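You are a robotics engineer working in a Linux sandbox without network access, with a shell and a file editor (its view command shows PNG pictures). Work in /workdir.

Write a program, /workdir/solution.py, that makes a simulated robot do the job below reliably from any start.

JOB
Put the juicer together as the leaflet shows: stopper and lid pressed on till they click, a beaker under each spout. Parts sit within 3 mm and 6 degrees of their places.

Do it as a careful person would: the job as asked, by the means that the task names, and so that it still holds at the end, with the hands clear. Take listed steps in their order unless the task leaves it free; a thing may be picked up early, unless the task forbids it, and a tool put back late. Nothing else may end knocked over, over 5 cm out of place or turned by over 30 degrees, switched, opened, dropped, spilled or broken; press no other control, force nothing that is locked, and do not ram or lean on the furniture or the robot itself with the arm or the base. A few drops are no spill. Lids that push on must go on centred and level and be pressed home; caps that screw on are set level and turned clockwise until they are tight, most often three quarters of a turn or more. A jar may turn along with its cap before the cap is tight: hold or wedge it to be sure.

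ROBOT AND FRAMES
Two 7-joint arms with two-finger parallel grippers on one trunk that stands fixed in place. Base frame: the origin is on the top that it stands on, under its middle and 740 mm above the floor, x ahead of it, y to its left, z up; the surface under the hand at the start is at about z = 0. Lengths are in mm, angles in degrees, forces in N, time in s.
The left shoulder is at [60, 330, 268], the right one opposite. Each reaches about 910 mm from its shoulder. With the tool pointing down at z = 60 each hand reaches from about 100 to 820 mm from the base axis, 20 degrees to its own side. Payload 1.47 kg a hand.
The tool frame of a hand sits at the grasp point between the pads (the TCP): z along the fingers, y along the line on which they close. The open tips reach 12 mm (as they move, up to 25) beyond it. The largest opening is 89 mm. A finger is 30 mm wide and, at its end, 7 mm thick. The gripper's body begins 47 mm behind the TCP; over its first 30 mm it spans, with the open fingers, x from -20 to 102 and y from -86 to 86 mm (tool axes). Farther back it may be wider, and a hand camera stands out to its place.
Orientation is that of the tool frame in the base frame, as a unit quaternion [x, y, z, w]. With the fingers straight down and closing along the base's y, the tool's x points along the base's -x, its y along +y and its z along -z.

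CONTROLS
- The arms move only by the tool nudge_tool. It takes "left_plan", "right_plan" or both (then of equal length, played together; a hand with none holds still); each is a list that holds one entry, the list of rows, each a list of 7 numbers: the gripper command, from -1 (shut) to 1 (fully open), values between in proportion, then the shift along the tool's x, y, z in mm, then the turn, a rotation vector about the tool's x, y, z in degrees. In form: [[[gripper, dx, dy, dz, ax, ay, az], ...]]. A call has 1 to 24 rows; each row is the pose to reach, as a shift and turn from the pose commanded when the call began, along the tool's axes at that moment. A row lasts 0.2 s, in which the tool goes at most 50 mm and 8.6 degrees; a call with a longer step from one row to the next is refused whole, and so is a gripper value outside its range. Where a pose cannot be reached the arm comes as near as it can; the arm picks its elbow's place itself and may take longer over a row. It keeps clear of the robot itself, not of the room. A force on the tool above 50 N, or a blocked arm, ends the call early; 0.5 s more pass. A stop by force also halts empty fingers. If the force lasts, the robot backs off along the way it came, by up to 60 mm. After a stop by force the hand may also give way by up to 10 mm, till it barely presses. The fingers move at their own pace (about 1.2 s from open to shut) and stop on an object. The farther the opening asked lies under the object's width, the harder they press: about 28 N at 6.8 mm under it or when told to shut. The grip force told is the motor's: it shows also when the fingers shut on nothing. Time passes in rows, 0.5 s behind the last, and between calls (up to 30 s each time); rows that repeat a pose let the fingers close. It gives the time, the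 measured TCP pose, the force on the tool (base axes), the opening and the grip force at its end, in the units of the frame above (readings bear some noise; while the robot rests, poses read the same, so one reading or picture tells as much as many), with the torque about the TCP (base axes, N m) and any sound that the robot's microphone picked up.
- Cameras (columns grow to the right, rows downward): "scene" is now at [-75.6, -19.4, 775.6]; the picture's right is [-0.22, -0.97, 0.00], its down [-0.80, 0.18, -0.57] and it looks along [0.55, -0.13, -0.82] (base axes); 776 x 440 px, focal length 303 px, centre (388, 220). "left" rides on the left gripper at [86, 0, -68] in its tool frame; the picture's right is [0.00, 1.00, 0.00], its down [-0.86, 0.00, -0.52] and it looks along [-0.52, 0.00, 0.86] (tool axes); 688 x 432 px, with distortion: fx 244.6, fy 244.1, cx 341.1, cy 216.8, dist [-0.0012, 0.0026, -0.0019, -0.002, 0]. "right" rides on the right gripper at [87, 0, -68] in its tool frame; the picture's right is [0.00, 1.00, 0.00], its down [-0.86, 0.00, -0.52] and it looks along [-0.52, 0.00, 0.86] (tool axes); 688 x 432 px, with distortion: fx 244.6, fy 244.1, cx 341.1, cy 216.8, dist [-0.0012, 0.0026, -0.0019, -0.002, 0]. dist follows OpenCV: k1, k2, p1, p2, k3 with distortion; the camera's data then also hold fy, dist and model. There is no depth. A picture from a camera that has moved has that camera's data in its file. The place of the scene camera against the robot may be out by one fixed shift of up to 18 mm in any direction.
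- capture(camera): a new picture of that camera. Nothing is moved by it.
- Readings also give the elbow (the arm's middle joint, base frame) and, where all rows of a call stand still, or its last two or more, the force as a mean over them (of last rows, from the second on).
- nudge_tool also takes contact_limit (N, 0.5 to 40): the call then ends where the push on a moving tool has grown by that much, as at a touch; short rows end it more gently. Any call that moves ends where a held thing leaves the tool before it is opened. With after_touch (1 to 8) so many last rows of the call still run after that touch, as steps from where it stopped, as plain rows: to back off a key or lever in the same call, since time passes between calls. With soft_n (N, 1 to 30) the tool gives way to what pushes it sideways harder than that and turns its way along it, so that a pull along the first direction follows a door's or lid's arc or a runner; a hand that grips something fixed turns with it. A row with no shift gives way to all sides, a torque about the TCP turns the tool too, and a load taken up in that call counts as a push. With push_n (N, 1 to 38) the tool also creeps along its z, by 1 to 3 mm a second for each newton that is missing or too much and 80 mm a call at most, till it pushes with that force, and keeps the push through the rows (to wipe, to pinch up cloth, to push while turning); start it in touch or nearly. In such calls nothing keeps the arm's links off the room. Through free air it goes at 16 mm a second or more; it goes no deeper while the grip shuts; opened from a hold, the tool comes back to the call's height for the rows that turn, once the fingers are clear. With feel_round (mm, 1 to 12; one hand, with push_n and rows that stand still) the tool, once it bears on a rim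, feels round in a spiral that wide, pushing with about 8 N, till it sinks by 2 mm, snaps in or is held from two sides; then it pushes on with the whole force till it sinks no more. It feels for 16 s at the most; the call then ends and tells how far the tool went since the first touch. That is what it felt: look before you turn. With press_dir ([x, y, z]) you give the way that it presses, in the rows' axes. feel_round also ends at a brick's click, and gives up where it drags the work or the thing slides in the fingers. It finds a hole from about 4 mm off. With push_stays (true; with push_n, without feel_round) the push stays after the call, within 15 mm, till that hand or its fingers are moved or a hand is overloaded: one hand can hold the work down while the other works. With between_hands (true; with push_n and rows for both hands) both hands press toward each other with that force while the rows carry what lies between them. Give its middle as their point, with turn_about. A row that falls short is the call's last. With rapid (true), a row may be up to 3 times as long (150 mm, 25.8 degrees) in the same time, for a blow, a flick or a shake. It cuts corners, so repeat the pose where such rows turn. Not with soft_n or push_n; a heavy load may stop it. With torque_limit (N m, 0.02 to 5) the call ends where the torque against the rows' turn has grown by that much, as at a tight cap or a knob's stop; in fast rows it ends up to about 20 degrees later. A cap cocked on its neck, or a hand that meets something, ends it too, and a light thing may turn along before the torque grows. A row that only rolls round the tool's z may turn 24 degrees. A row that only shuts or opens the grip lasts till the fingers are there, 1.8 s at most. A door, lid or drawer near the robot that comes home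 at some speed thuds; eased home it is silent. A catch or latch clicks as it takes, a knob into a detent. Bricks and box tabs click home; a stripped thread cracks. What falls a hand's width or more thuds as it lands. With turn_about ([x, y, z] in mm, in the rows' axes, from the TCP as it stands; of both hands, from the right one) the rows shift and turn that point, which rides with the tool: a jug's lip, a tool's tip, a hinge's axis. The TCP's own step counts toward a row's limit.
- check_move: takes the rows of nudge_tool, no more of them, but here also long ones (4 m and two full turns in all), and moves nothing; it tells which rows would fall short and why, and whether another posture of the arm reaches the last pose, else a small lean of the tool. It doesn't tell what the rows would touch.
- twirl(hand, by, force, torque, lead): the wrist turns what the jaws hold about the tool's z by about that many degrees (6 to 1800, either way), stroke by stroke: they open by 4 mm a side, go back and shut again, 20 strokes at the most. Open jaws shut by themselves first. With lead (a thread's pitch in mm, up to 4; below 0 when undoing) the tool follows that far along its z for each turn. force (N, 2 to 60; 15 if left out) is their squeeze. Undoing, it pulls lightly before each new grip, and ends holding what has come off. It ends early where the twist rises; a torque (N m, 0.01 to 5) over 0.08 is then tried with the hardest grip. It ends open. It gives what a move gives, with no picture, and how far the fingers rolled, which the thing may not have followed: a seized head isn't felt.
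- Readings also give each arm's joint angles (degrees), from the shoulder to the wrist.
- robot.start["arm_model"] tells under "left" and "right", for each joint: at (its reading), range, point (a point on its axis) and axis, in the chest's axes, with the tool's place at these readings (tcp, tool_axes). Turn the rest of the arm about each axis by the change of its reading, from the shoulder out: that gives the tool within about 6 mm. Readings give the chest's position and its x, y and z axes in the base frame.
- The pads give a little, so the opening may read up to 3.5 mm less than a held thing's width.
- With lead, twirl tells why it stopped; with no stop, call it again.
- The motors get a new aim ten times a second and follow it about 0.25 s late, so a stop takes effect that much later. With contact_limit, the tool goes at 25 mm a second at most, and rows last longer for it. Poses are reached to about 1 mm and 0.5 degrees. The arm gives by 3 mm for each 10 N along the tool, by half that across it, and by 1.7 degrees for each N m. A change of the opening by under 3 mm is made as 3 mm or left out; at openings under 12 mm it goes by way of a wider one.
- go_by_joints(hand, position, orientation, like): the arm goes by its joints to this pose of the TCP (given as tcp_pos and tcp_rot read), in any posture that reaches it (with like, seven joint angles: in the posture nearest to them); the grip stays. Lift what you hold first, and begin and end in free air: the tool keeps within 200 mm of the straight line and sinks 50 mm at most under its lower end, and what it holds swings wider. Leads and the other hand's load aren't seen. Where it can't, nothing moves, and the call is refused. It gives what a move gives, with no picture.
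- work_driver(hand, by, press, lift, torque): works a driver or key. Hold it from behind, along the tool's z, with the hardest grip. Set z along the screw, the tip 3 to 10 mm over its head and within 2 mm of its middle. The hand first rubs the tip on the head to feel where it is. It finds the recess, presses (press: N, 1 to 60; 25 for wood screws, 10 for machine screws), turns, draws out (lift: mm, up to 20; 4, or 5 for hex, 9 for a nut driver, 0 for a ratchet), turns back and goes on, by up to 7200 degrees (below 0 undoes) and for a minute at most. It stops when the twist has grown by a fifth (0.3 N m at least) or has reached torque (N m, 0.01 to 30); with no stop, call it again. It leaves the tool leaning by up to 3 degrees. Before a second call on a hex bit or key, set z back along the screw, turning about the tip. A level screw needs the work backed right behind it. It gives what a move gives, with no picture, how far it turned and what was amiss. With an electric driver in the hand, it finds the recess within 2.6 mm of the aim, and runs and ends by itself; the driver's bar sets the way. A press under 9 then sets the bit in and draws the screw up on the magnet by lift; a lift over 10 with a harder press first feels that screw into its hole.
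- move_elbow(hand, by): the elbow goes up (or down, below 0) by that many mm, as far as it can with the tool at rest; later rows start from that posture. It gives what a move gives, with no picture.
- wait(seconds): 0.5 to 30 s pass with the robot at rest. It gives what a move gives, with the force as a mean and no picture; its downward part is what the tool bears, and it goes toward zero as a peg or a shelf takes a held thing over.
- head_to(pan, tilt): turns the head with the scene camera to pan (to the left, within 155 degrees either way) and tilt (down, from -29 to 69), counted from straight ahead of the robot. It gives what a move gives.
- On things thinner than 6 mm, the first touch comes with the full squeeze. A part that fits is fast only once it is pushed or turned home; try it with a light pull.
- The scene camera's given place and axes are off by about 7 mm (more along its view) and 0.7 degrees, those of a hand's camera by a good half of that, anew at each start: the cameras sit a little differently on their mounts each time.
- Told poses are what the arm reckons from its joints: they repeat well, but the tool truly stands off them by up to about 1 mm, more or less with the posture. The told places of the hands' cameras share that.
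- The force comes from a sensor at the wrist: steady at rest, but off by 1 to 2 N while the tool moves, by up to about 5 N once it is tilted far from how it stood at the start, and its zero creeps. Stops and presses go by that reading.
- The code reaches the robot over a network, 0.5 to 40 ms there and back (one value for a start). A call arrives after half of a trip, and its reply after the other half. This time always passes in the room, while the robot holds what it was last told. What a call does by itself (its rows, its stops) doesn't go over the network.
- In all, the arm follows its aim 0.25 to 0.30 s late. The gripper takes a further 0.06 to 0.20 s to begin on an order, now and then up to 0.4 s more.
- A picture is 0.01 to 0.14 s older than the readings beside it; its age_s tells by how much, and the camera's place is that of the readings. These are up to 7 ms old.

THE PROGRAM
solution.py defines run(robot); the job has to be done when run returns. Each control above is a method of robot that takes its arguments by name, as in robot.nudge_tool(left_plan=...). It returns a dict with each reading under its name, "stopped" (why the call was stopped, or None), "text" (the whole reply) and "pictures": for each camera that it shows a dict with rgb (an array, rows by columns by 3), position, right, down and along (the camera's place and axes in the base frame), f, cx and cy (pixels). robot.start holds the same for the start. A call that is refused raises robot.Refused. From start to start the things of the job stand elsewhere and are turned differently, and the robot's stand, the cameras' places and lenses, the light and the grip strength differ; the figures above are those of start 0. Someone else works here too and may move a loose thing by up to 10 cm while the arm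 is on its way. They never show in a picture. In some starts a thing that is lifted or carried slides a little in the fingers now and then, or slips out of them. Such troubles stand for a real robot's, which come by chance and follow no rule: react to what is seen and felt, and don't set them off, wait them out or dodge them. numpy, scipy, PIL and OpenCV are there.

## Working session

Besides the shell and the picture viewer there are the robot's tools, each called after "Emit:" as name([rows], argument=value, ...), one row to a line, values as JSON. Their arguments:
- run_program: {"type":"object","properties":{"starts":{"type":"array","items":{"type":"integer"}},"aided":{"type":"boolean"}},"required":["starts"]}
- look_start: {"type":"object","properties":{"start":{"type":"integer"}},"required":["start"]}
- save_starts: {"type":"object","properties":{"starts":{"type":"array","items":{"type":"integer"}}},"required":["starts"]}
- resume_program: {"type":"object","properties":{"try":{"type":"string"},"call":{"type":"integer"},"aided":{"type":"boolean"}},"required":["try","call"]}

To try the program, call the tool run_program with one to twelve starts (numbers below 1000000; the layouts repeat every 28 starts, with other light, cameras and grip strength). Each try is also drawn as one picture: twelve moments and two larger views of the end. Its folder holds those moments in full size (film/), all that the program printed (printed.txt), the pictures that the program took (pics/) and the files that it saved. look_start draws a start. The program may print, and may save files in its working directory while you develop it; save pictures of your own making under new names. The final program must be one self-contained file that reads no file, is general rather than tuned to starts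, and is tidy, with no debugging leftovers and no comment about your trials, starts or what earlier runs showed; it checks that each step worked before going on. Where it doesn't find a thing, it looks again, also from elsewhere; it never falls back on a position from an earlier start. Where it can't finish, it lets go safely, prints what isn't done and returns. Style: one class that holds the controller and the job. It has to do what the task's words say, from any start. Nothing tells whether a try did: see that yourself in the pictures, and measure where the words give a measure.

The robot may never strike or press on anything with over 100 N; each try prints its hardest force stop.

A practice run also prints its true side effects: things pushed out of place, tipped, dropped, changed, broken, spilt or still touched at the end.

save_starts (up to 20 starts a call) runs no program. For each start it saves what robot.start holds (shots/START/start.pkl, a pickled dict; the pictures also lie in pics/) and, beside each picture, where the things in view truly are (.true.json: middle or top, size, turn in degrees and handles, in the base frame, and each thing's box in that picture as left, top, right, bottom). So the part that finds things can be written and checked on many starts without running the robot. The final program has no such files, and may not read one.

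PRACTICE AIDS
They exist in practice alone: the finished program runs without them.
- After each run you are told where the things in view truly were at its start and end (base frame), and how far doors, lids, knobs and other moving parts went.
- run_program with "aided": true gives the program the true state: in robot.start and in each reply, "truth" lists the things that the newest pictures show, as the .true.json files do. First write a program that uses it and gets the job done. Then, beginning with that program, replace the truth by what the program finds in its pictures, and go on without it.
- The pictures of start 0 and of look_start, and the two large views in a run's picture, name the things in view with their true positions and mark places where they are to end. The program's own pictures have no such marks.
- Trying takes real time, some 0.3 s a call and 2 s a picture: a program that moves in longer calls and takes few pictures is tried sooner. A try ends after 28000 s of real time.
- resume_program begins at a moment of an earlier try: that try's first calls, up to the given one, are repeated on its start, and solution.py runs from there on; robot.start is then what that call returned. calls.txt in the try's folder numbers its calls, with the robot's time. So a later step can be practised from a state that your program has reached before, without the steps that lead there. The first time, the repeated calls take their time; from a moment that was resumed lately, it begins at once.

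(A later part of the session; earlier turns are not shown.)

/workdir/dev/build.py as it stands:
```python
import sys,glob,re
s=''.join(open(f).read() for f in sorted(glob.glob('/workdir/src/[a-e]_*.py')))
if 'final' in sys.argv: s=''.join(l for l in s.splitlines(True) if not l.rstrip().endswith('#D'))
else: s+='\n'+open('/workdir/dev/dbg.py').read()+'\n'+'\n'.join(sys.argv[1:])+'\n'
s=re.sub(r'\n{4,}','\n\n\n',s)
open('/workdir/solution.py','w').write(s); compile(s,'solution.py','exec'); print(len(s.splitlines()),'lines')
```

```bash
cd /workdir && sed -n 400,760p src/d_job.py
```

```text
    def holder_near(self, pictures):
        """The stopper's holder, in a list, if it stands near the place of a beaker."""
        candidates = [size_up_holder(pictures, place, self.things()) for x, y in beaker_places(self.base.pose)[:, :2, 3]
                      for place in spot(pictures, 'holder', (x - 140, x + 140, y - 140, y + 140), 3)
                      if all(distance(np.array([(*place, 8)]), thing.kind, thing.pose) > 8 for thing in self.things())]
        D.recognised(self, Record(kind='holder'), candidates)  #D
        return choose(candidates, ['holder'], 0.6)

    def map_clutter(self, pictures):
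        self.heights = np.full(np.mgrid[GROUND].shape[1:], float(CLUTTER_TOP))
        for picture in pictures:
            carve(self.heights, picture)
        self.walls = [np.mgrid[GROUND[axis]][(self.heights == 0).sum(1 - axis) >= 10].max(initial=least) + 5
                      for axis, least in enumerate((500, 850))]
        self.heights[footprints(self.things() + self.fixtures, 20)] = 0
        self.room = clutter_room(self.heights)

    def views_of(self, thing, count):
        """Pictures of where a thing is thought to be, from well above it and from headings far apart."""
        centre, headings = middle(thing.kind, thing.pose), np.tile(HEADINGS, 2)
        heights = np.repeat([max(centre[2] + 150, 250), 360], len(HEADINGS))
        views = upright(*centre[:2], heights) @ tool_pose((0, 0, 0), headings) @ upright(x=50)
        cost = self.either_hand(views[:, None], hand_points(WIDE), self.things()) + heights / 40
        points, others = carry(thing.pose, part_points(thing.kind)), without(self.things(), thing)
        for number, eye in enumerate(carry(views, CAMERA)[:, 0]):
            cost[:, number] += 30 * np.mean(screened(points, eye, others))
        pictures = []
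        while len(pictures) < count and cost.min() < UNFIT:
            side, best = np.unravel_index(cost.argmin(), cost.shape)
            cost += 30 * np.maximum(1 - abs(wrap(headings - headings[best])) / 120, 0)
            cost[1 - side] += 5
            pictures += self.view(list(HANDS)[side], views[best])
        return pictures

    def track(self, picture, thing, spread, roam):
        """Fits a thing anew within some mm of where it was. Gives whether it is there; None if it cannot be seen."""
        before, others = thing.pose, self.things() + ([self.held.part] if self.held else [])
        stand(thing, before, spread)
        put(thing, best_shift([picture], thing, others, roam)[0])
        turn_by_tab([picture], thing)
        if thing.kind == 'cage' and not has_fallen(thing):
            yaws, fit = turn_fits(picture, thing, others)
            stand(thing, thing.pose @ upright(yaw=wrap(yaws[fit.argmax()], 180)), spread)
        refine([(picture, thing)], others)
        (fit,), weight = agreement(picture, thing, others, thing.pose[None])
        D.tracked(self, picture, thing, before, fit, weight)  #D
        alone = thing is not self.base and on_table(thing.kind, before)
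        if fit < (0.3 if alone else SHOWS) or weight < (90 if thing is self.base else 30):
            put(thing, before)
            return None if weight < (300 if thing is self.base else 30) else False
        return True

    def see_juicer(self, picture):
        """Measures the juicer as a whole, which may have been moved. Gives whether it shows."""
        base, before = self.base, self.base.pose
        seen = self.track(picture, base, BUILT if base.riders else KNOWN, 3)
        if seen is False:
            seen = hunt([picture], base, self.things(), before, MOVED, pose()) > SHOWS + 0.1
            D.log('juicer hunted', seen, twist(inverse(before) @ base.pose))  #D
            if not seen:
                put(base, before)
        return seen

    def learn_held(self, part, hand, place, pinch):
        """Measures a part that was just gripped, and keeps how it looks in the fingers."""
        picture, others, seen = self.look(hand), without(self.things(), part), body(pose(), GRIPPED, part.kind)
        believe(seen, picture.tool @ place, GRIPPED, pinch)
        turn_by_tab([picture], seen)
        blur = 1.5 if part.kind == 'pusher' else 1      # its edges are rounded
        refine([(picture, seen)], others, (3 * blur, 2 * blur, 1.5 * blur))
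        seen.edges = edges_as_seen(picture, seen, others, 2.5 * blur)
        self.held = Record(part=part, hand=hand, place=inverse(picture.tool) @ seen.pose, pinch=pinch, seen=seen)
        D.held(self, picture, picture.tool @ place, 'first', fit_of([picture], seen, others))  #D

    def see_held(self, picture):
        """Measures how the held part sits in the fingers, which may have changed."""
        held, seen, expected = self.held, self.held.seen, picture.tool @ self.held.place
        believe(seen, expected, GRIPPED, held.pinch)
        refine([(picture, seen)])
        best, best_fit = seen.pose, fit_of([picture], seen, [])
        D.held(self, picture, expected, 'steady', best_fit)  #D
        for spread in (SLID, SWUNG):
            if best_fit < 0.7:
                fit = hunt([picture], seen, [], expected, spread, held.pinch)
                D.held(self, picture, expected, 'SLID' if fit > best_fit + 0.06 else 'slid', fit)  #D
                if fit > best_fit + 0.06:
                    best, best_fit = seen.pose, fit
        put(held.part, best)
        held.place = inverse(picture.tool) @ best

    def fallen(self, pictures, kind, others, hints=()):
        """Candidates for a part that has fallen over, at some places or wherever one may be, or askew on its seat."""
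        candidates = []
        if self.heights is not None and kind in LYING:
            candidates += [size_up_lying(pictures, kind, place, others)
                           for place in [*hints, *strays(pictures, kind, self.heights, others + self.fixtures)[:4]]]
            candidates = [thing for thing in candidates if stands_free(thing, others + self.fixtures)]
        if self.part and self.part.kind == kind and not on_table(kind, seat(self.goal)):
            frame = seat(self.goal)
            frame = frame @ upright(yaw=(yaw_of(self.part.pose) - yaw_of(frame)) * (PERIOD.get(kind) != 360))
            thing = body(frame, SEATED, kind)
            thing.fit = hunt(pictures, thing, others, frame, ASKEW, level_axes(frame, middle(kind, frame)))
            if middle(kind, thing.pose)[2] > middle(kind, frame)[2] - 3:
                candidates.append(thing)
        return candidates

    def recognise(self, pictures, part, least):
        """Looks for a part round where it was, standing or fallen. Gives whether it shows."""
        (x, y, _), others = middle(part.kind, part.pose), without(self.things(), part)
        candidates = [size_up(pictures, part.kind, *place, others)
                      for place in [(x, y), *spot(pictures, part.kind, (x - 250, x + 250, y - 250, y + 250), 4)]]
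        candidates = [thing for thing in candidates if stands_free(thing, others + self.fixtures)]
        for thing in candidates:
            settle([thing], others, False)
        hints = [thing.pose[:2, 3] for thing in choose(candidates, [part.kind], 0.3)]
        if hints or len(pictures) > 1:
            candidates += self.fallen(pictures, part.kind, others, hints)
        D.recognised(self, part, candidates)  #D
        found = choose(candidates, [part.kind], least)
        if found:
            put(part, found[0].pose)
        return bool(found)

    def find_again(self, part, picture=None):
        """Finds a part that is not where it was: in the picture at hand, from above, or on the whole table."""
        if not (picture and self.recognise([picture], part, 0.55)):
            if not self.recognise(self.views_of(part, 3), part, SHOWS):
                self.survey()

    # ------------------------------------------------------------ choosing a grasp

    def rate_ways(self, hand, part, frames, places, pinches, rise, opening, slack=0):
        """For a part at some poses and sitting so in the tool: costs, and the best ways with and without it."""
        grip, others = part.grip, without(self.things(), part)
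        shell, tools = hand_points(opening, tip_reach(grip.width)), frames @ inverse(places)
        stacked = not on_table(part.kind, frames[0])
        margin = 3 * (opening == grip.leave and not stacked) - slack
        ways = ways_out(tools, frames @ pinches, grip.depth, rise)[:1 if stacked else 2 if len(grip.radii) > 1 else 4]

        def rubbing(chosen, paths):
            points = carry(inverse(frames[chosen, None]) @ paths, shell)
            return tightness(distance(points, part.kind, pose(), 5).min((1, 2), initial=5), 1 - 2 * slack, 5)

        still = self.rate(hand, tools[:, None], shell, others, margin)
        still[still < UNFIT] += rubbing(still < UNFIT, tools[still < UNFIT, None])
        loaded, empty = np.tile(still + UNFIT, (2, len(ways), 1))
        for number, way in enumerate(ways):
            chosen = (still < UNFIT) & (np.maximum(loaded.min(0), empty.min(0)) > still + 3 + number)
            if chosen.any():
                paths = pose(way[chosen]) @ tools[chosen, None]
                cost = self.rate(hand, paths, shell, others, margin) + number
                empty[number, chosen] = cost + rubbing(chosen, paths)
                if not stacked:
                    shifts = pose(np.hstack(np.linspace(way[chosen, :-1], way[chosen, 1:], 4)[1:]))
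                    load = carry(shifts @ frames[chosen, None], part_points(part.kind)).reshape(len(cost), -1, 3)
                    cost += np.minimum(self.crowding(load, 0, others + self.fixtures, -1, 10), 60)
                    cost += sum(UNFIT * (room < -3) for room in self.clearances(load, 0, self.base.riders, 10))
                loaded[number, chosen] = cost
        each = np.arange(len(tools))
        return np.maximum(loaded.min(0), empty.min(0)), ways[loaded.argmin(0), each], ways[empty.argmin(0), each]

    def grasp_costs(self, part, frame, rise, opening):
        """The cost of each of a part's grasps at a pose, by hand."""
        options = grasps(part)
        frames = np.tile(frame, (len(options.tools), 1, 1))
        return np.array([self.rate_ways(hand, part, frames, inverse(options.tools), options.pinches, rise, opening)[0]
                         for hand in HANDS]) + options.costs

    def setting_costs(self, part, goal):
        return self.grasp_costs(part, parting(part, goal), goal.rise, part.grip.leave)

    def taking_costs(self, part):
        cost = self.grasp_costs(part, part.pose, self.pick_rise(part), part.grip.come)
        return cost + [[2 * (hand != self.hand)] for hand in HANDS]

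    def pick_rise(self, part):
        return PICK_RISE if on_table(part.kind, part.pose) else self.goal.rise

    def free_spots(self, part, near):
        """Stops on the bare table, the roomiest and nearest to a place first."""
        grid = np.mgrid[160:560:20, -700:500:20, 20:21].reshape(3, -1).T.astype(float)
        room = np.min([distance(grid, thing.kind, thing.pose, 200)
                       for thing in without(self.things(), part) + self.fixtures] + [self.clutter_distance(grid)], 0)
        room -= norm(part_points(part.kind)[:, :2]).max()
        merit = np.where(room > 12, np.minimum(room, 70) - 0.2 * norm(grid[:, :2] - near), -np.inf)
        spots = []
        while len(spots) < 5 and np.isfinite(merit.max()):
            spots.append(grid[merit.argmax(), :2])
            merit[norm(grid[:, :2] - spots[-1]) < 70] = -np.inf
        return [table_goal(upright(*place, 0, yaw)) for place in spots for yaw in range(0, PERIOD.get(part.kind, 90), 90)]

    def plan_rescue(self, part, goal):
        """The grasp that stands up a part that has fallen over, or lays it where that can be done; and its goal."""
        standing, rest = self.free_spots(part, MIDDLE)[:4], next(lying_poses(part.kind))
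        tables = {}

        def cheapest(start, ends):
            options = []
            for part.grip in FALLEN_GRIPS[part.kind]:
                taking = costs(start)
                options += [(best_grasp(part, taking, costs(end) + later), end) for later, end in ends
                            if taking.min() < UNFIT]
            return min(options, key=lambda option: option[0].cost, default=(Record(cost=np.inf), None))

        def costs(stop):
            key = id(part.grip), id(stop)
            if key not in tables:
                tables[key] = self.setting_costs(part, stop) if stop else self.taking_costs(part)
            return tables[key]

        ends = [(0, stop) for stop in standing] + [(10, goal)]
        best = cheapest(None, ends)
        D.log('rescue', part.kind, 'direct', best[0].cost)  #D
        if best[0].cost > 45:
            lying = [table_goal(seat(stop) @ upright(yaw=yaw) @ rest) for stop in standing for yaw in range(0, 360, 45)]
            best = cheapest(None, ends + [(cheapest(stop, ends)[0].cost + 10, stop) for stop in lying])
        D.log('  ->', best[0].cost, best[1] and (best[0].hand, best[0].grip.at, twist(seat(best[1]))))  #D
        return best

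    def plan(self, part, goal):
        """The grasp that brings a part to its goal, or to a stop from where that can be done; and which of them."""
        part.grip = GRIPS[part.kind]
        taking, setting = self.taking_costs(part), self.setting_costs(part, goal)
        D.log('plan', part.kind, 'taking', taking.min(1), 'setting', setting.min(1))  #D
        if part.kind == 'beaker' and goal.final and setting.min() > 12:
            starts = [(push.cost + 10, stop, self.setting_costs(part, stop)) for push, stop in self.push_starts(part)]
            D.log('  push starts', [(round(c), round(s.min())) for c, _, s in starts])  #D
            _, goal, setting = min([(0, goal, setting)] + starts, key=lambda entry: entry[0] + entry[2].min())
        best, enough = best_grasp(part, taking, setting), taking.min() + setting.min() + 30
        for stop in self.free_spots(part, MIDDLE) if max(taking.min(), setting.min()) < UNFIT else ():
            if best.cost < enough:
                break
            there = self.setting_costs(part, stop)
            first = best_grasp(part, taking, there)
            first.cost = max(first.cost, best_grasp(part, there, setting).cost) + 15
            D.log('  stop', seat(stop)[:2, 3], first.cost)  #D
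            if first.cost < best.cost:
                best, goal = first, stop
        D.log('  ->', best.hand, round(best.cost, 1), 'lean', grasps(part).leans[best.index], goal.final)  #D
        return best, goal

    def best_push(self, kind, starts, ends, tools, others, margin=0):
        """The cheapest of some pushes, each given by a thing's poses before and after and the tool's pose after."""
        opening = PUSHES[kind].opening
        shell, back = hand_points(opening), (starts - ends)[:, :3, 3]
        back *= 1 + 14 / norm(back)[:, None]
        paths = pose(np.stack([0 * back, back / 2, back, back + (0, 0, 40), back + (0, 0, 80)], 1)) @ tools[:, None]
        cost = self.either_hand(paths, shell, others, margin) + norm(back) / 20
        for frames, poses, least in ((ends, paths[:, :1], -4), (starts, paths[:, 2:], 4)):
            points = carry(inverse(frames[:, None]) @ poses, shell)
            cost += UNFIT * (distance(points, kind, pose(), 10).min((1, 2)) < least)
        swept = carry(np.linspace(starts, ends, 4, axis=1), part_points(kind)).reshape(len(tools), -1, 3)
        cost += self.crowding(swept, 0, others + self.fixtures, 0, 8)
        side, best = np.unravel_index(cost.argmin(), cost.shape)
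        return Record(cost=cost.min(), hand=list(HANDS)[side], path=paths[best], opening=opening, end=ends[best])

    def plan_push(self, part, place):
        """The way to push a beaker from a place to its goal. The fingers centre it if it stands a little aside."""
        way = (seat(self.goal)[:3, 3] - place)[:2]
        turns = np.array([turn for turn in range(-45, 46, 15) if norm(way) * abs(np.sin(np.radians(turn))) < 2.5])
        options = pushes('beaker', seat(self.goal), np.degrees(np.arctan2(way[1], way[0])) + turns, norm(way) + 0.1)
        return self.best_push('beaker', *options, without(self.things(), part))

    def plan_shove(self, holder):
        """The way to push the stopper's holder off the beakers' places with the shut fingers; None if it is off."""
        beakers = carry(beaker_places(self.base.pose), circle(26, 8, count=72)).reshape(-1, 3)
        if distance(beakers, 'holder', holder.pose).min() > 3:
            return None
        options, origin = [], self.first_seen.setdefault('holder', holder.pose[:3, 3])
        for start in holder.pose @ upright(yaw=np.arange(0, 360, 90)):
            clear = [end for end in start @ upright(x=np.arange(SHOVE, 0, -2))
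                     if distance(beakers, 'holder', end).min() > 4 and norm(end[:3, 3] - origin) < SHOVE + 1]
            for end in clear[-6:][:1]:
                for (heading, behind), lean in product(((0, 15), (90, 8), (180, 15), (270, 8)), range(-30, 31, 15)):
                    tool = tool_pose((-22.5 - behind, 0, 6 + abs(lean) / 4), heading, lean) @ upright(z=-tip_reach(0))
                    options.append((start, end, end @ tool))
        return options and self.best_push('holder', *np.swapaxes(options, 0, 1), without(self.things(), holder))

    def beaker_trouble(self, base):
        """With the base at some pose: the cost of pushing in the harder beaker, once the juicer is built."""
        others = assembled(base, 'beaker') + self.leaflets + self.holders()
        return max(self.best_push('beaker', *pushes('beaker', place, HEADINGS, 45), others, 2).cost
                   for place in beaker_places(base))

    def plan_shift(self):
        """The way to push the bare base to where both beakers can be brought in; None if that is not needed."""
        base, options, now = self.base, [], self.beaker_trouble(self.base.pose)
        for turn, length in product(range(0, 360, 10), (25, SHOVE)) if now > 18 else ():
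            end = base.pose @ upright(yaw=turn) @ upright(x=length, yaw=-turn)
            push = self.best_push('base', *pushes('base', end, [yaw_of(end) + turn], length),
                                  without(self.things(), base))
            if push.cost < UNFIT:
                options.append((push.cost / 3 + self.beaker_trouble(end), push))
        D.log('shift', round(now), [(round(c), (p.end - base.pose)[:2, 3]) for c, p in options])  #D
        cost, push = min(options, key=lambda option: option[0], default=(np.inf, None))
        return push if cost < min(now - 8, UNFIT) else None

    def push_starts(self, part):
        """The best few stops from which a beaker can be pushed to its goal, each with that push."""
        places = np.vstack([circle(length, 0, *seat(self.goal)[:2, 3], 24) for length in (25, 45, 70, 110)])
        room = np.min([distance(places + (0, 0, 50), thing.kind, thing.pose)
                       for thing in without(self.things(), part) + self.fixtures], 0)
        starts = [(self.plan_push(part, place), table_goal(pose(place))) for place in places[room > 36]]
        return sorted((start for start in starts if start[0].cost < UNFIT), key=lambda start: start[0].cost)[:8]

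    # ------------------------------------------------------------ taking and setting down

    def fail(self, tool, trouble):
        """Ends a step, and keeps the hand at work from poses like this one where it can."""
        self.barred[self.hand].append(tool)
        raise RuntimeError(trouble)

    def holds(self):
        """Whether the part is still in the fingers, which are first given time to shut if they are under way."""
        hand, width = self.held.hand, self.held.part.grip.width
        if 0.6 * width < self.gap(hand) < width - 2:
            self.nudge(hand, np.zeros((5, 6)))
        return self.gap(hand) > 0.6 * width

    def check_hold(self):
        if not self.holds():
            raise RuntimeError(f'the {self.held.part.kind} slipped out of the fingers')

    def still_there(self, part, planned):
        """Looks at a part that the hand is coming for. If it is not where it was, backs out and finds it."""
        picture = self.look(self.hand)
        seen = self.track(picture, part, doubt(part), 6)
        moved = twist(inverse(planned) @ part.pose)
        if seen is not False and norm(moved[:3]) < 8 and norm(moved[3:]) < 8:
            return True
        self.back_out()
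        if not seen:
            self.find_again(part, picture)
        return False

    def take(self, part, hand, index):
        """Takes a part with a grasp. Gives False if it does not stand where the grasp was chosen."""
        grip, planned, options = part.grip, part.pose, grasps(part)
        grasp, pinch = options.tools[index], options.pinches[index]
        _, (way_out,), (way_in,) = self.rate_ways(hand, part, planned[None], inverse(grasp)[None], pinch[None],
                                                  self.pick_rise(part), grip.come)
        self.travel(hand, pose(way_in[5]) @ planned @ grasp, grip.come)
        for stage in ((5, 3), (3, 1, 0)):
            if not self.still_there(part, planned):
                return False
            if not self.feel_along(hand, pose(way_in[list(stage)]) @ part.pose @ grasp):
                self.fail(planned @ grasp, f'the fingers met something on their way to the {part.kind}')
        self.grip(hand, 0)
        if abs(self.gap(hand) - grip.width) > max(3.5, 0.1 * grip.width):
            self.grip(hand, min(max(grip.come, self.gap(hand) + 10), WIDE))
            self.fail(planned @ grasp, f'the fingers did not close on the {part.kind}')
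        self.learn_held(part, hand, inverse(grasp), pinch)
        part.pressed = False
        if not self.leave(hand, self.aim[hand], way_out):
            self.fail(planned @ grasp, f'the {part.kind} did not come away')
        return True

    def holding_at(self, goal, turn):
        """The tool's pose with the held part at a goal, turned so about its axis."""
        return parting(self.held.part, goal) @ upright(yaw=turn) @ inverse(self.held.place)
```

```bash
cd /workdir && sed -n 760,1090p src/d_job.py
```

```text
        return parting(self.held.part, goal) @ upright(yaw=turn) @ inverse(self.held.place)

    def carry_over(self, goal):
        """Brings the held part over a goal. Gives its turn there, the way in and the way out."""
        hand, part = self.held.hand, self.held.part
        turns = np.arange(0, 360, period(part))
        places, pinches = (np.tile(frame, (len(turns), 1, 1)) for frame in (self.held.place, self.held.pinch))
        for slack in (0, 2.5):
            cost, ways_in, ways_back = self.rate_ways(hand, part, parting(part, goal) @ upright(yaw=turns), places,
                                                      pinches, goal.rise, part.grip.leave, slack)
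            best = cost.argmin()
            D.log('carry', part.kind, round(cost.min(), 1), 'turn', turns[best], ways_in[best, 3], ways_back[best, 3])  #D
            if cost[best] < UNFIT:
                self.travel(hand, pose(ways_in[best, 5]) @ self.holding_at(goal, turns[best]), 0)
                return turns[best], ways_in[best], ways_back[best]
        raise RuntimeError(f'the {part.kind} cannot be set down there as it sits in the fingers')

    def line_up(self, goal):
        """Looks at the held part and its goal, and moves till the one hovers right over the other."""
        hand, chosen = self.held.hand, None
        for _ in range(8):
            picture = self.look(hand)
            self.check_hold()
            self.see_held(picture)
            if chosen:
                if goal.final and self.see_juicer(picture) and goal.support is not self.base:
                    self.track(picture, goal.support, RIDING, 1)
                target = pose(chosen[1][5]) @ self.holding_at(goal, chosen[0])
                change = twist(inverse(self.aim[hand]) @ target)
                if norm(change[:3]) < 15 and norm(change[3:]) < 8:
                    if self.glide(hand, target) and norm(change[:3]) < 4 and norm(change[3:]) < 2.5:
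                        return chosen
                    continue
            chosen = self.carry_over(goal)
        raise RuntimeError(f'the {self.held.part.kind} does not come to rest over its place')

    def lower(self, goal, home, way):
        """Lowers the held part along a way till it rests, and presses a stopper in. Gives whether it is home."""
        hand, part = self.held.hand, self.held.part
        proud = SNAP_TRAVEL.get(part.kind, 0) * goal.final
        if (self.feel_along(hand, pose([*way, (0, 0, proud + 6)]) @ home)
                and self.feel_along(hand, [home], 1.5, 4) and not (goal.final and part.kind in LET_DOWN)):
            self.feel_along(hand, [raised(home, -6)], 1.5, 4)
        self.check_hold()
        short = self.tool(hand)[:3, 3] - home[:3, 3]
        D.log('set', part.kind, 'short', short, self.reading[hand + '_contact_force'])  #D
        if norm(short[:2]) > 4 or not -4.5 < short[2] < proud + 5.5:
            return part.clicked
        if part.kind == 'stopper' and goal.final:
            self.press(hand, part, 30)
            return part.clicked or -5 < self.tool(hand)[2, 3] - home[2, 3] < 3
        return True

    def set_down(self, goal):
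        """Brings the held part to a goal, feels it go home, and lets go."""
        hand, part = self.held.hand, self.held.part
        for aside in TRIES:
            turn, way_in, way_out = self.line_up(goal)
            home = pose((*aside, 0)) @ self.holding_at(goal, turn)
            if self.lower(goal, home, way_in[[5, 3] if any(aside) else [3]]):
                break
            self.back_out()
        else:
            self.fail(home, f'the {part.kind} does not go into its place')
        self.grip(hand, part.grip.leave)
        self.held = None
        put(part, seat(goal) @ upright(yaw=turn))
        self.leave(hand, self.aim[hand], way_out)

    def press(self, hand, part, most):
        """Pushes down in small steps till a part clicks or the force has grown by so much, and eases off."""
        rest, start = self.force(hand)[2], self.aim[hand]
        for depth in np.arange(2, 40, 2):
            if part.clicked or self.force(hand)[2] - rest > most or self.tool(hand)[2, 3] < start[2, 3] - 12:
                break
            self.glide(hand, raised(start, -depth))
            D.log('  press', self.tool(hand)[2, 3].round(1), round(self.force(hand)[2] - rest, 1))  #D
        self.glide(hand, raised(start, self.tool(hand)[2, 3] - start[2, 3]), 6)

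    def press_on(self, part):
        """Presses a part home with the finger tips, in its middle."""
        opening, top, headings = PRESSES[part.kind]
        tools = part.pose @ tool_pose((0, 0, top + tip_reach(opening)), headings)
        paths = raised(tools[:, None], np.linspace(3, 75, 4))
        cost = self.either_hand(paths, hand_points(opening), self.things())
        side, best = np.unravel_index(cost.argmin(), cost.shape)
        if cost.min() >= UNFIT:
            raise RuntimeError(f'no hand reaches the {part.kind} to press it')
        self.travel(list(HANDS)[side], paths[best, -1], opening)
        part.pressed = True
        if self.feel_along(self.hand, [raised(tools[best], 8)]):
            self.glide(self.hand, raised(tools[best], -5), 1.5, touch=4)
            D.log('press_on', round(self.tool(self.hand)[2, 3] - tools[best, 2, 3], 1))  #D
            self.press(self.hand, part, 36)
        self.back_out()

    def push(self, part, push):
        """Pushes a thing as planned. Gives False if it or the juicer does not stand where it was."""
        before, planned = self.base.pose, part.pose
        self.travel(push.hand, push.path[-1], push.opening)
        self.see_juicer(self.look(push.hand))
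        if norm(carry(self.base.pose @ inverse(before), push.end[None, :3, 3])[0] - push.end[:3, 3]) > 6:
            return False
        if not self.still_there(part, planned):
            return False
        put(self.base, before)
        way, how = (push.path[0] - push.path[2])[:3, 3], PUSHES[part.kind]
        done = (self.feel_along(push.hand, push.path[[4, 2]])
                and self.feel_along(push.hand, [pose(way * how.lag / norm(way)) @ push.path[0]], 3, how.force))
        put(part, push.end if done else planned)
        self.back_out()
        if not done and part is not self.base:
            self.fail(push.path[0], f'the hand met something while pushing the {part.kind}')
        return True

    def push_in(self, part, push):
        """Pushes a beaker most of the way, measures it, and pushes on in the same way by what is left."""
        way = (push.end - part.pose)[:3, 3]
        short = pose(-way * min(0.5, 12 / norm(way)))
        push.path[0], push.end = short @ push.path[0], short @ push.end
        if not (self.push(part, push) and self.measure(part, self.views_of(part, 2))):
            return False
        left = (seat(self.goal) - part.pose)[:3, 3] * (1, 1, 0)
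        if left @ way < norm(way) or norm((part.pose - push.end)[:2, 3]) > 6:
            return True
        push.path[0], push.end = pose(left) @ push.path[0], seat(self.goal)
        return self.push(part, push)

    def recover(self):
        """After a failed step: backs out, sets down what is still held, and finds the part again."""
        self.back_out()
        for stop in self.free_spots(self.held.part, self.tool(self.hand)[:2, 3]) if self.held else ():
            if self.held and self.holds():
                try:
                    self.set_down(stop)
                except RuntimeError:
                    self.back_out()
        if self.held:
            self.let_go()
        if any(part is self.part for part in self.loose):
            self.find_again(self.part)

    def let_go(self):
        """Opens the fingers where the hand is, after lowering what they hold till it stands on something."""
        hand, part = self.held.hand, self.held.part
        if self.holds():
            self.feel_along(hand, [raised(self.aim[hand], -self.aim[hand][2, 3])])
        self.grip(hand, min(self.gap(hand) + 14, WIDE))
        frame = self.tool(hand) @ self.held.place
        self.held = None
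        put(part, upright(*middle(part.kind, frame)[:2], 0, yaw_of(frame)))
        self.back_out()

    # ------------------------------------------------------------ the steps

    def begin(self, step):
        """Sets a step's goal, and its part: the loose one of that kind that is nearest."""
        kind, support, offset, rise = step
        while not (self.base and any(part.kind == kind for part in self.loose)):
            if self.tours >= 6:
                raise RuntimeError(f'the {kind if self.base else "base"} is not to be seen')
            self.survey()
        support = next(thing for thing in self.things() if thing.kind == support)
        self.goal = Record(support=support, offset=offset, rise=rise, final=True)
        self.part = min((part for part in self.loose if part.kind == kind),
                        key=lambda part: norm(part.pose[:2, 3] - seat(self.goal)[:2, 3]))
        return self.part

    def is_home(self, part, limit):
        error = inverse(seat(self.goal)) @ part.pose
        turn = wrap(yaw_of(error)) * (PERIOD.get(part.kind) == 360)
        return norm(error[:2, 3]) < limit and abs(error[2, 3]) < limit and tilt_of(error) < 4 and abs(turn) < 5

    def measure(self, part, pictures):
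        """Measures how a part that was let go stands to the juicer. Gives whether the pictures show that."""
        standing, places = on_table(part.kind, part.pose), []
        for picture in pictures:
            if (self.see_juicer(picture) or not standing) and self.track(picture, part, doubt(part), 5):
                places.append(inverse(self.base.pose) @ part.pose)
        if places:
            places[-1][:3, 3] = np.mean([place[:3, 3] for place in places], 0)
            put(part, self.base.pose @ places[-1])
        D.measured(self, part, places)  #D
        return bool(places)

    def bring(self, part):
        """Brings a part to its goal or nearer to it. Gives whether it should now be there."""
        self.handled, left = True, (seat(self.goal) - part.pose)[:3, 3]
        near = part.kind == 'beaker' and norm(left) < 120 and tilt_of(part.pose) < 5
        if near:
            push = self.plan_push(part, part.pose[:3, 3])
            D.log('push', push.hand, round(push.cost, 1), left[:2])  #D
            if push.cost < UNFIT:
                return self.push_in(part, push)
        grasp, goal = (self.plan_rescue if has_fallen(part) else self.plan)(part, self.goal)
        if grasp.cost >= UNFIT:
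            raise RuntimeError(f'no hand can bring the {part.kind} to its place')
        part.grip = grasp.grip
        if not self.take(part, grasp.hand, grasp.index):
            return False
        if near and goal.final and norm(left) < 6:      # a small shift is truest from where the hand found it
            goal = table_goal(upright(*part.pose[:2, 3] + left[:2]))
        self.set_down(goal)
        return goal.final or part.kind == 'beaker'

    def access(self, part, loose):
        """The least cost of taking a part in any way, if the loose things were these."""
        kept, self.loose, costs = self.loose, loose, []
        for part.grip in grips_for(part):
            costs.append(self.taking_costs(part).min())
        self.loose = kept
        return min(costs)

    def built_in(self, part):
        """Whether the juicer, as it will stand when a part is wanted, leaves a hand much less room for it."""
        built = assembled(self.base.pose, part.kind)[1:]
        later = [thing for thing in self.loose if all(thing.kind != other.kind for other in built)] + built
        return self.access(part, self.loose) < min(self.access(part, later) - 25, UNFIT)

    def put_aside(self, parts):
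        """Takes the first of some parts to a free spot. Gives whether there was one."""
        for part in parts:
            for stop in self.free_spots(part, MIDDLE):
                D.log('put aside', part.kind)  #D
                self.part, self.goal = part, stop
                self.bring(part)
                return True
        return False

    def unblock(self, part):
        """Takes away a part that keeps the hands from another. Gives whether there was one."""
        others = [other for other in without(self.loose, part, *self.holders()) if apart(other, part) < 250]
        return self.access(part, self.loose) >= UNFIT and self.put_aside(
            other for other in others if self.access(part, without(self.loose, other)) < UNFIT)

    def make_room(self):
        """Moves the holder or the base if a beaker would have no room, or a part that the juicer would box in.

        Gives whether anything was to be moved.
        """
        for holder in self.holders():
            push = self.plan_shove(holder)
            if push and push.cost < UNFIT:
                self.part, self.goal = holder, table_goal(push.end)
                self.push(holder, push)
                return True
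        push = self.tours < 3 and self.plan_shift()
        if push:
            if self.push(self.base, push):
                self.survey()
            return True
        return self.put_aside(part for part in without(self.loose, self.part, *self.holders())
                              if apart(part, self.base) < 450 and self.built_in(part))

    def attempt(self, step, number):
        """One go at a step. Gives whether the part is then in its place."""
        part = self.begin(step)
        if number < 6 and not self.placed and self.make_room():
            return False
        limit = 0.1 * number + (1.5 if part.kind == 'beaker' else 3)
        if not part.clicked and (part.pressed or not self.is_home(part, limit)):
            if (number and self.unblock(part)) or not self.bring(part):
                return False
        if not (part.clicked or (part.kind != 'beaker' and self.measure(part, [self.look(self.hand)]))
                or self.measure(part, self.views_of(part, 2))):
            self.find_again(part)
            return False
        for _ in range(2):
            if part.kind in SNAP_TRAVEL and not part.clicked and self.is_home(part, limit + 2):
                self.press_on(part)
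        if not (part.clicked if part.kind in SNAP_TRAVEL else self.is_home(part, limit)):
            return False
        self.loose = without(self.loose, part)
        self.placed[step] = part
        if part.kind != 'beaker':
            put(part, upright(*seat(self.goal)[:3, 3], yaw_of(part.pose)))
            self.base.riders.append(part)
        return True

    def do_step(self, step):
        """Tries a step till it is done. Gives whether it is."""
        troubled = False
        for number in range(14):
            try:
                if troubled:
                    self.recover()
                troubled = False
                if self.attempt(step, number):
                    D.stage(self, step[0])  #D
                    return True
            except RuntimeError as trouble:
                print(f'{step[0]}: {trouble}')
                D.trouble(self, trouble)  #D
                troubled = True
        return False

    def check_beakers(self):
        """Looks at the beakers in turn, till one is still in its place after the other was last moved."""
        for step in STEPS[-2:] * 3:
            self.loose.append(self.placed.pop(step))
            self.handled = False
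            if not (self.do_step(step) and self.handled):
                break

    def run(self):
        """Does the steps in their order and leaves the hands clear."""
        if all(self.do_step(step) for step in STEPS):
            self.check_beakers()
        done = len(self.placed) == len(STEPS)
        print('The juicer is put together.' if done else
              'Not done: ' + ', '.join(step[0] for step in STEPS if step not in self.placed))
        try:
            self.back_out()
            if self.held:
                self.recover()
            for hand in (self.hand, OTHER[self.hand]):
                self.park(hand)
        except RuntimeError as trouble:
            print(f'The hands are not parked: {trouble}')


def run(robot):
    JuicerJob(robot).run()
```

```bash
cd /workdir && python3 dev/build.py "MAXFAIL=7" && cat dev/t44.py dev/t46.py && cat dev/lg.sh && cd dev && (OMP_NUM_THREADS=1 nohup python3 t8.py $(seq 0 27) > /tmp/t8_all.txt 2>&1 &)
```

```text
2157 lines
from t40 import *
def rescue(j,part,tag):
    t0=time.time(); out=[]
    for n in range(3):
        if not has_fallen(part): break
        g,goal=j.plan_rescue(part,j.goal)
        if g.cost>=UNFIT: out.append(f'XXX{g.cost:.0f}'); break
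        part.grip=g.grip; out.append(f"{g.hand[0]}{g.cost:.0f} z{g.grip.at[2]}/{grasps(part).leans[g.index]}>{'F' if goal.final else 'L' if tilt_of(seat(goal))>20 else 'S'}")
        part.pose=seat(goal); j.hand=g.hand
        if goal.final: break
    print(tag,part.kind,*out,f'{time.time()-t0:.0f}s',flush=True)
if sys.argv[1]=='real':
    for run,ns,kind,at in CASES:
        j,ps,part,others=case(run,ns,kind,at); part.pose=size_up_lying(ps,kind,at,others).pose
        st=[s for s in STEPS if s[0]==kind][0]; j.goal=Record(support=[t for t in j.things() if t.kind==st[1]][0],offset=st[2],rise=st[3],final=True)
        rescue(j,part,run)
else:
    rng=np.random.default_rng(int(sys.argv[1]))
    for rep in range(int(sys.argv[2])):
      for n in (1,2,3,4,6,7):
        if len(sys.argv)>3 and STEPS[n][0] not in sys.argv[3:]: continue
        L=int(rng.integers(28)); j,part=upto(L,n); rests=list(lying_poses(part.kind))
        for _ in range(200):
            i=0 if rng.random()<0.7 else len(rests)-1
            p=part.pose[:2,3]+rng.normal(0,50,2); f=upright(*p,0,rng.uniform(0,360))@rests[i]; P=carry(f,part_points(part.kind))
            if min(distance(P,t.kind,t.pose).min() for t in without(j.things(),part)+j.fixtures)>3 and j.clutter_distance(P).min()>0: break
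        part.pose=f; rescue(j,part,f'L{L} {p.round()} rest{i}')
from t45 import *
kind=sys.argv[1]; gi=int(sys.argv[2])
j,part=upto(3,[s[0] for s in STEPS].index(kind)); j.loose=[part]; j.base.pose=upright(500,600); j.placed={}; j.heights[:]=0; j.room=clutter_room(j.heights); j.leaflets=[]
R=list(lying_poses(kind)); part.grip=FALLEN_GRIPS[kind][gi]; o=grasps(part)
for y in range(0,360,45):
    st=table_goal(upright(400,-330,0,y)@R[0]); c=j.setting_costs(part,st)[0]; print(y,{int(l):round(c[o.leans==l].min()) for l in part.grip.leans if c[o.leans==l].min()<UNFIT},round(c.min()))
    if y==0: print((carry(seat(st)@o.tools,hand_points(part.grip.leave,tip_reach(part.grip.width)))[...,2].min(1).reshape(-1,24).max(1)))
#!/bin/bash
# lg.sh run from to : compact log
awk -v a=$2 -v b=$3 '{n=substr($1,2)+0} n>=a && n<=b' runs/$1/dbg.txt | grep -v "  press\|   stop \|slid 0\|  base \[" | sed -e 's/  */ /g; s/-0\. /0 /g; s/-0\.\]/0]/g; s/ 0\. / 0 /g; s/ 0\. / 0 /g' | cut -c1-${4:-150}
```

Emit:
run_program(starts=[168,170,175,191,186,177])

```text
start 168: the program ran to its end; ended at 1147 s after 560 calls; force stops 0; side effects: none; picture: runs/023_start168/film.png
truly, at the start (base frame, mm): juicer base middle [522.0, -141.0, 99.0], turned 73.0 degrees; juicer bowl middle [226.0, -372.0, 31.0], turned 111.0 degrees; wiper cage middle [278.0, 41.0, 36.0], turned 115.0 degrees; strainer middle [456.0, 32.0, 43.0], turned -160.0 degrees; auger middle [265.0, 278.0, 49.0], turned -114.0 degrees; pusher middle [419.0, 176.0, 39.0], turned -171.0 degrees; beaker middle [415.0, 293.0, 50.0], turned -172.0 degrees; beaker middle [246.0, -569.0, 50.0], turned 116.0 degrees; spout stopper middle [370.0, -198.0, 13.0], turned 141.0 degrees; juicer lid middle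 [487.0, -452.0, 58.0], turned 139.0 degrees; empty carrot pouch middle [293.0, 370.0, 60.0], turned 0.0 degrees; empty kale pouch middle [428.0, 370.0, 60.0], turned 0.0 degrees; leaflet middle [642.0, 200.0, 133.0], turned -90.0 degrees; stopper holder middle [483.0, -290.0, 8.0], turned -90.0 degrees; empty kale pouch middle [293.0, 455.0, 60.0], turned 0.0 degrees; empty carrot pouch middle [428.0, 455.0, 60.0], turned 0.0 degrees
truly, at the end (base frame, mm): juicer base middle [530.0, -164.0, 99.0], turned 73.0 degrees; juicer bowl middle [529.0, -161.0, 149.0], turned 72.0 degrees; wiper cage middle [536.0, -165.0, 159.0], turned 74.0 degrees; strainer middle [536.0, -164.0, 166.0], turned -88.0 degrees; auger middle [535.0, -165.0, 172.0], turned -41.0 degrees; pusher middle [561.0, -173.0, 269.0], turned -82.0 degrees; beaker middle [568.0, -58.0, 50.0], turned 36.0 degrees; beaker middle [502.0, -272.0, 50.0], turned 54.0 degrees; spout stopper middle [562.0, -83.0, 161.0], turned -28.0 degrees; juicer lid middle [530.0, -164.0, 233.0], turned 73.0 degrees; leaflet middle [642.0, 200.0, 133.0], turned -90.0 degrees; stopper holder middle [433.0, -290.0, 8.0], turned -90.0 degrees; blue bridge middle [240.0, 695.0, 5.0], turned -90.0 degrees; filling stand middle [357.0, 695.0, 71.0], turned -90.0 degrees
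beaker: no hand can bring the beaker to its place
beaker: no hand can bring the beaker to its place
beaker: no hand can bring the beaker to its place
beaker: no hand can bring the beaker to its place
beaker: no hand can bring the beaker to its place
beaker: no hand can bring the beaker to its place
beaker: no hand can bring the beaker to its place
beaker: no hand can bring the beaker to its place
ABORT too many troubles

start 170: the program ran to its end; ended at 736 s after 464 calls; force stops 0; side effects: none; picture: runs/023_start170/film.png
truly, at the start (base frame, mm): juicer base middle [189.0, -142.0, 99.0], turned -16.0 degrees; juicer bowl middle [226.0, -459.0, 31.0], turned 174.0 degrees; wiper cage middle [299.0, 33.0, 36.0], turned -85.0 degrees; strainer middle [432.0, 22.0, 43.0], turned 87.0 degrees; auger middle [168.0, 71.0, 49.0], turned 100.0 degrees; pusher middle [379.0, 134.0, 39.0], turned 87.0 degrees; beaker middle [600.0, -219.0, 50.0], turned -103.0 degrees; beaker middle [335.0, -706.0, 50.0], turned 156.0 degrees; spout stopper middle [351.0, -287.0, 13.0], turned -53.0 degrees; juicer lid middle [614.0, -461.0, 58.0], turned 26.0 degrees; leaflet middle [644.0, 125.0, 133.0], turned -90.0 degrees; stopper holder middle [483.0, -390.0, 8.0], turned -90.0 degrees; empty kale pouch middle [428.0, 270.0, 60.0], turned 0.0 degrees
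truly, at the end (base frame, mm): juicer base middle [236.0, -153.0, 99.0], turned -14.0 degrees; juicer bowl middle [239.0, -151.0, 149.0], turned -14.0 degrees; wiper cage middle [235.0, -158.0, 159.0], turned 166.0 degrees; strainer middle [234.0, -158.0, 166.0], turned -109.0 degrees; auger middle [235.0, -158.0, 172.0], turned 87.0 degrees; pusher middle [228.0, -184.0, 269.0], turned 73.0 degrees; beaker middle [126.0, -132.0, 50.0], turned 168.0 degrees; juicer lid middle [236.0, -152.0, 233.0], turned -14.0 degrees; small croquette middle [222.0, -892.0, 17.0], turned -90.0 degrees; blue bridge middle [240.0, 595.0, 5.0], turned -90.0 degrees; filling stand middle [357.0, 595.0, 71.0], turned -90.0 degrees; small croquette middle [142.0, -892.0, 17.0], turned -90.0 degrees
The juicer is put together.

start 175: the program ran to its end; ended at 585 s after 252 calls; force stops 0; side effects: none; picture: runs/023_start175/film.png
truly, at the start (base frame, mm): juicer base middle [195.0, -492.0, 99.0], turned 126.0 degrees; juicer bowl middle [209.0, -785.0, 31.0], turned 120.0 degrees; wiper cage middle [252.0, -293.0, 36.0], turned 162.0 degrees; strainer middle [417.0, -345.0, 43.0], turned 143.0 degrees; auger middle [187.0, -104.0, 49.0], turned -75.0 degrees; pusher middle [375.0, -106.0, 39.0], turned -13.0 degrees; beaker middle [477.0, -146.0, 50.0], turned -162.0 degrees; beaker middle [301.0, -1025.0, 50.0], turned 89.0 degrees; spout stopper middle [452.0, -518.0, 13.0], turned -142.0 degrees; juicer lid middle [467.0, -835.0, 58.0], turned -112.0 degrees; empty kale pouch middle [428.0, -30.0, 60.0], turned 0.0 degrees; empty carrot pouch middle [428.0, 55.0, 60.0], turned 0.0 degrees; empty carrot pouch middle [293.0, -30.0, 60.0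], turned 0.0 degrees; empty kale pouch middle [293.0, 55.0, 60.0], turned 0.0 degrees; leaflet middle [641.0, -225.0, 133.0], turned -93.0 degrees; thumb nut middle [483.0, 250.0, 10.0], turned -90.0 degrees
truly, at the end (base frame, mm): juicer base middle [216.0, -453.0, 99.0], turned 125.0 degrees; juicer bowl middle [212.0, -453.0, 149.0], turned 125.0 degrees; wiper cage middle [252.0, -293.0, 36.0], turned 162.0 degrees; strainer middle [159.0, 39.0, 43.0], turned -68.0 degrees; auger middle [187.0, -104.0, 49.0], turned -75.0 degrees; pusher middle [375.0, -106.0, 39.0], turned -13.0 degrees; beaker middle [477.0, -146.0, 50.0], turned -162.0 degrees; beaker middle [301.0, -1025.0, 50.0], turned 89.0 degrees; spout stopper middle [541.0, -475.0, 13.0], turned 12.0 degrees; juicer lid middle [467.0, -835.0, 58.0], turned -112.0 degrees; leaflet middle [641.0, -225.0, 133.0], turned -93.0 degrees; stopper holder middle [483.0, -690.0, 8.0], turned -90.0 degrees
stopper: no hand can bring the stopper to its place
stopper: no hand can bring the stopper to its place
stopper: no hand can bring the stopper to its place
stopper: no hand can bring the stopper to its place
stopper: no hand can bring the stopper to its place
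stopper: no hand can bring the stopper to its place
stopper: no hand can bring the stopper to its place
stopper: no hand can bring the stopper to its place
ABORT too many troubles

start 191: the program ran to its end; ended at 808 s after 496 calls; force stops 0; side effects: none; picture: runs/023_start191/film.png
truly, at the start (base frame, mm): juicer base middle [219.0, -80.0, 99.0], turned 158.0 degrees; juicer bowl middle [271.0, -322.0, 31.0], turned 157.0 degrees; wiper cage middle [91.0, 108.0, 36.0], turned -2.0 degrees; strainer middle [460.0, 115.0, 43.0], turned -112.0 degrees; auger middle [199.0, 278.0, 49.0], turned 98.0 degrees; pusher middle [336.0, 111.0, 39.0], turned -62.0 degrees; beaker middle [388.0, 280.0, 50.0], turned 152.0 degrees; beaker middle [288.0, -608.0, 50.0], turned 163.0 degrees; spout stopper middle [572.0, -241.0, 13.0], turned -140.0 degrees; juicer lid middle [599.0, -462.0, 58.0], turned 84.0 degrees; empty kale pouch middle [428.0, 370.0, 60.0], turned 0.0 degrees; empty carrot pouch middle [293.0, 370.0, 60.0], turned 0.0 degrees; empty carrot pouch middle [428.0, 455.0, 60.0], turned 0.0 degrees; empty kale pouch middle [293.0, 455.0, 60.0], turned 0.0 degrees; leaflet middle [642.0, 200.0, 133.0], turned -90.0 degrees; stopper holder middle [483.0, -290.0, 8.0], turned -90.0 degrees
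truly, at the end (base frame, mm): juicer base middle [258.0, -63.0, 99.0], turned 157.0 degrees; juicer bowl middle [255.0, -64.0, 149.0], turned 157.0 degrees; wiper cage middle [262.0, -57.0, 159.0], turned -22.0 degrees; strainer middle [262.0, -56.0, 166.0], turned 45.0 degrees; auger middle [261.0, -58.0, 172.0], turned -90.0 degrees; pusher middle [271.0, -34.0, 268.0], turned 79.0 degrees; beaker middle [158.0, -14.0, 50.0], turned -28.0 degrees; beaker middle [363.0, -104.0, 50.0], turned 95.0 degrees; spout stopper middle [180.0, -25.0, 161.0], turned 166.0 degrees; juicer lid middle [258.0, -63.0, 232.0], turned 156.0 degrees; small croquette middle [223.0, -792.0, 17.0], turned -90.0 degrees; short divider middle [329.0, -860.0, 27.0], turned -90.0 degrees; chicken bite middle [223.0, -861.0, 20.0], turned -90.0 degrees; small croquette middle [143.0, -792.0, 17.0], turned -90.0 degrees; filling stand middle [357.0, 695.0, 71.0], turned -90.0 degrees; long divider middle [377.0, -860.0, 27.0], turned -90.0 degrees
The juicer is put together.

start 186: the program ran to its end; ended at 659 s after 432 calls; force stops 0; side effects: none; picture: runs/023_start186/film.png
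truly, at the start (base frame, mm): juicer base middle [400.0, 55.0, 99.0], turned -1.0 degrees; juicer bowl middle [258.0, -303.0, 31.0], turned -175.0 degrees; wiper cage middle [434.0, 244.0, 36.0], turned 86.0 degrees; strainer middle [191.0, -100.0, 43.0], turned 71.0 degrees; auger middle [148.0, 172.0, 49.0], turned 2.0 degrees; pusher middle [319.0, 323.0, 39.0], turned -43.0 degrees; beaker middle [432.0, 351.0, 50.0], turned -85.0 degrees; beaker middle [279.0, -459.0, 50.0], turned 27.0 degrees; spout stopper middle [575.0, -47.0, 13.0], turned -158.0 degrees; juicer lid middle [473.0, -323.0, 58.0], turned 86.0 degrees; leaflet middle [614.0, 329.0, 133.0], turned -91.0 degrees; empty kale pouch middle [428.0, 470.0, 60.0], turned 0.0 degrees; empty carrot pouch middle [293.0, 470.0, 60.0], turned 0.0 degrees; empty carrot pouch middle [428.0, 555.0, 60.0], turned 0.0 degrees; empty kale pouch middle [293.0, 555.0, 60.0], turned 0.0 degrees
truly, at the end (base frame, mm): juicer base middle [400.0, 55.0, 99.0], turned -1.0 degrees; juicer bowl middle [403.0, 57.0, 149.0], turned -1.0 degrees; wiper cage middle [400.0, 50.0, 159.0], turned 0.0 degrees; strainer middle [399.0, 51.0, 166.0], turned -35.0 degrees; auger middle [400.0, 49.0, 172.0], turned 2.0 degrees; pusher middle [399.0, 23.0, 268.0], turned -27.0 degrees; beaker middle [514.0, 48.0, 50.0], turned -28.0 degrees; beaker middle [288.0, 52.0, 50.0], turned -109.0 degrees; spout stopper middle [487.0, 48.0, 161.0], turned -159.0 degrees; juicer lid middle [400.0, 55.0, 232.0], turned -1.0 degrees; short divider middle [329.0, -760.0, 27.0], turned -90.0 degrees; chicken bite middle [223.0, -761.0, 20.0], turned -90.0 degrees; small croquette middle [223.0, -692.0, 17.0], turned -90.0 degrees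; long divider middle [377.0, -760.0, 27.0], turned -90.0 degrees; rice roll slice middle [223.0, -828.0, 16.0], turned -90.0 degrees; chicken bite middle [143.0, -761.0, 20.0], turned -90.0 degrees
The juicer is put together.

start 177: the program ran to its end; ended at 554 s after 373 calls; force stops 0; side effects: none; picture: runs/023_start177/film.png
truly, at the start (base frame, mm): juicer base middle [205.0, -160.0, 99.0], turned -64.0 degrees; juicer bowl middle [345.0, -410.0, 31.0], turned -96.0 degrees; wiper cage middle [290.0, 103.0, 36.0], turned -86.0 degrees; strainer middle [450.0, 30.0, 43.0], turned 89.0 degrees; auger middle [223.0, 231.0, 49.0], turned -160.0 degrees; pusher middle [158.0, 1.0, 39.0], turned 99.0 degrees; beaker middle [444.0, 293.0, 50.0], turned 5.0 degrees; beaker middle [450.0, -590.0, 50.0], turned 33.0 degrees; spout stopper middle [225.0, -379.0, 13.0], turned 30.0 degrees; juicer lid middle [497.0, -130.0, 58.0], turned -56.0 degrees; leaflet middle [641.0, 206.0, 133.0], turned -92.0 degrees; stopper holder middle [483.0, -290.0, 8.0], turned -90.0 degrees; empty kale pouch middle [428.0, 370.0, 60.0], turned 0.0 degrees; empty carrot pouch middle [293.0, 370.0, 60.0], turned 0.0 degrees; empty carrot pouch middle [428.0, 455.0, 60.0], turned 0.0 degrees; empty kale pouch middle [293.0, 455.0, 60.0], turned 0.0 degrees
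truly, at the end (base frame, mm): juicer base middle [205.0, -160.0, 99.0], turned -64.0 degrees; juicer bowl middle [209.0, -162.0, 149.0], turned -64.0 degrees; wiper cage middle [202.0, -164.0, 159.0], turned -62.0 degrees; strainer middle [202.0, -164.0, 166.0], turned -33.0 degrees; auger middle [202.0, -163.0, 172.0], turned -135.0 degrees; pusher middle [178.0, -175.0, 269.0], turned 54.0 degrees; beaker middle [151.0, -63.0, 50.0], turned -163.0 degrees; beaker middle [250.0, -265.0, 50.0], turned 164.0 degrees; juicer lid middle [206.0, -161.0, 233.0], turned -64.0 degrees; small croquette middle [223.0, -792.0, 17.0], turned -90.0 degrees; blue bridge middle [240.0, 695.0, 5.0], turned -90.0 degrees; short divider middle [329.0, -860.0, 27.0], turned -90.0 degrees; chicken bite middle [223.0, -861.0, 20.0], turned -90.0 degrees; small croquette middle [143.0, -792.0, 17.0], turned -90.0 degrees; filling stand middle [357.0, 695.0, 71.0], turned -90.0 degrees; long divider middle [377.0, -860.0, 27.0], turned -90.0 degrees
The juicer is put together.
```

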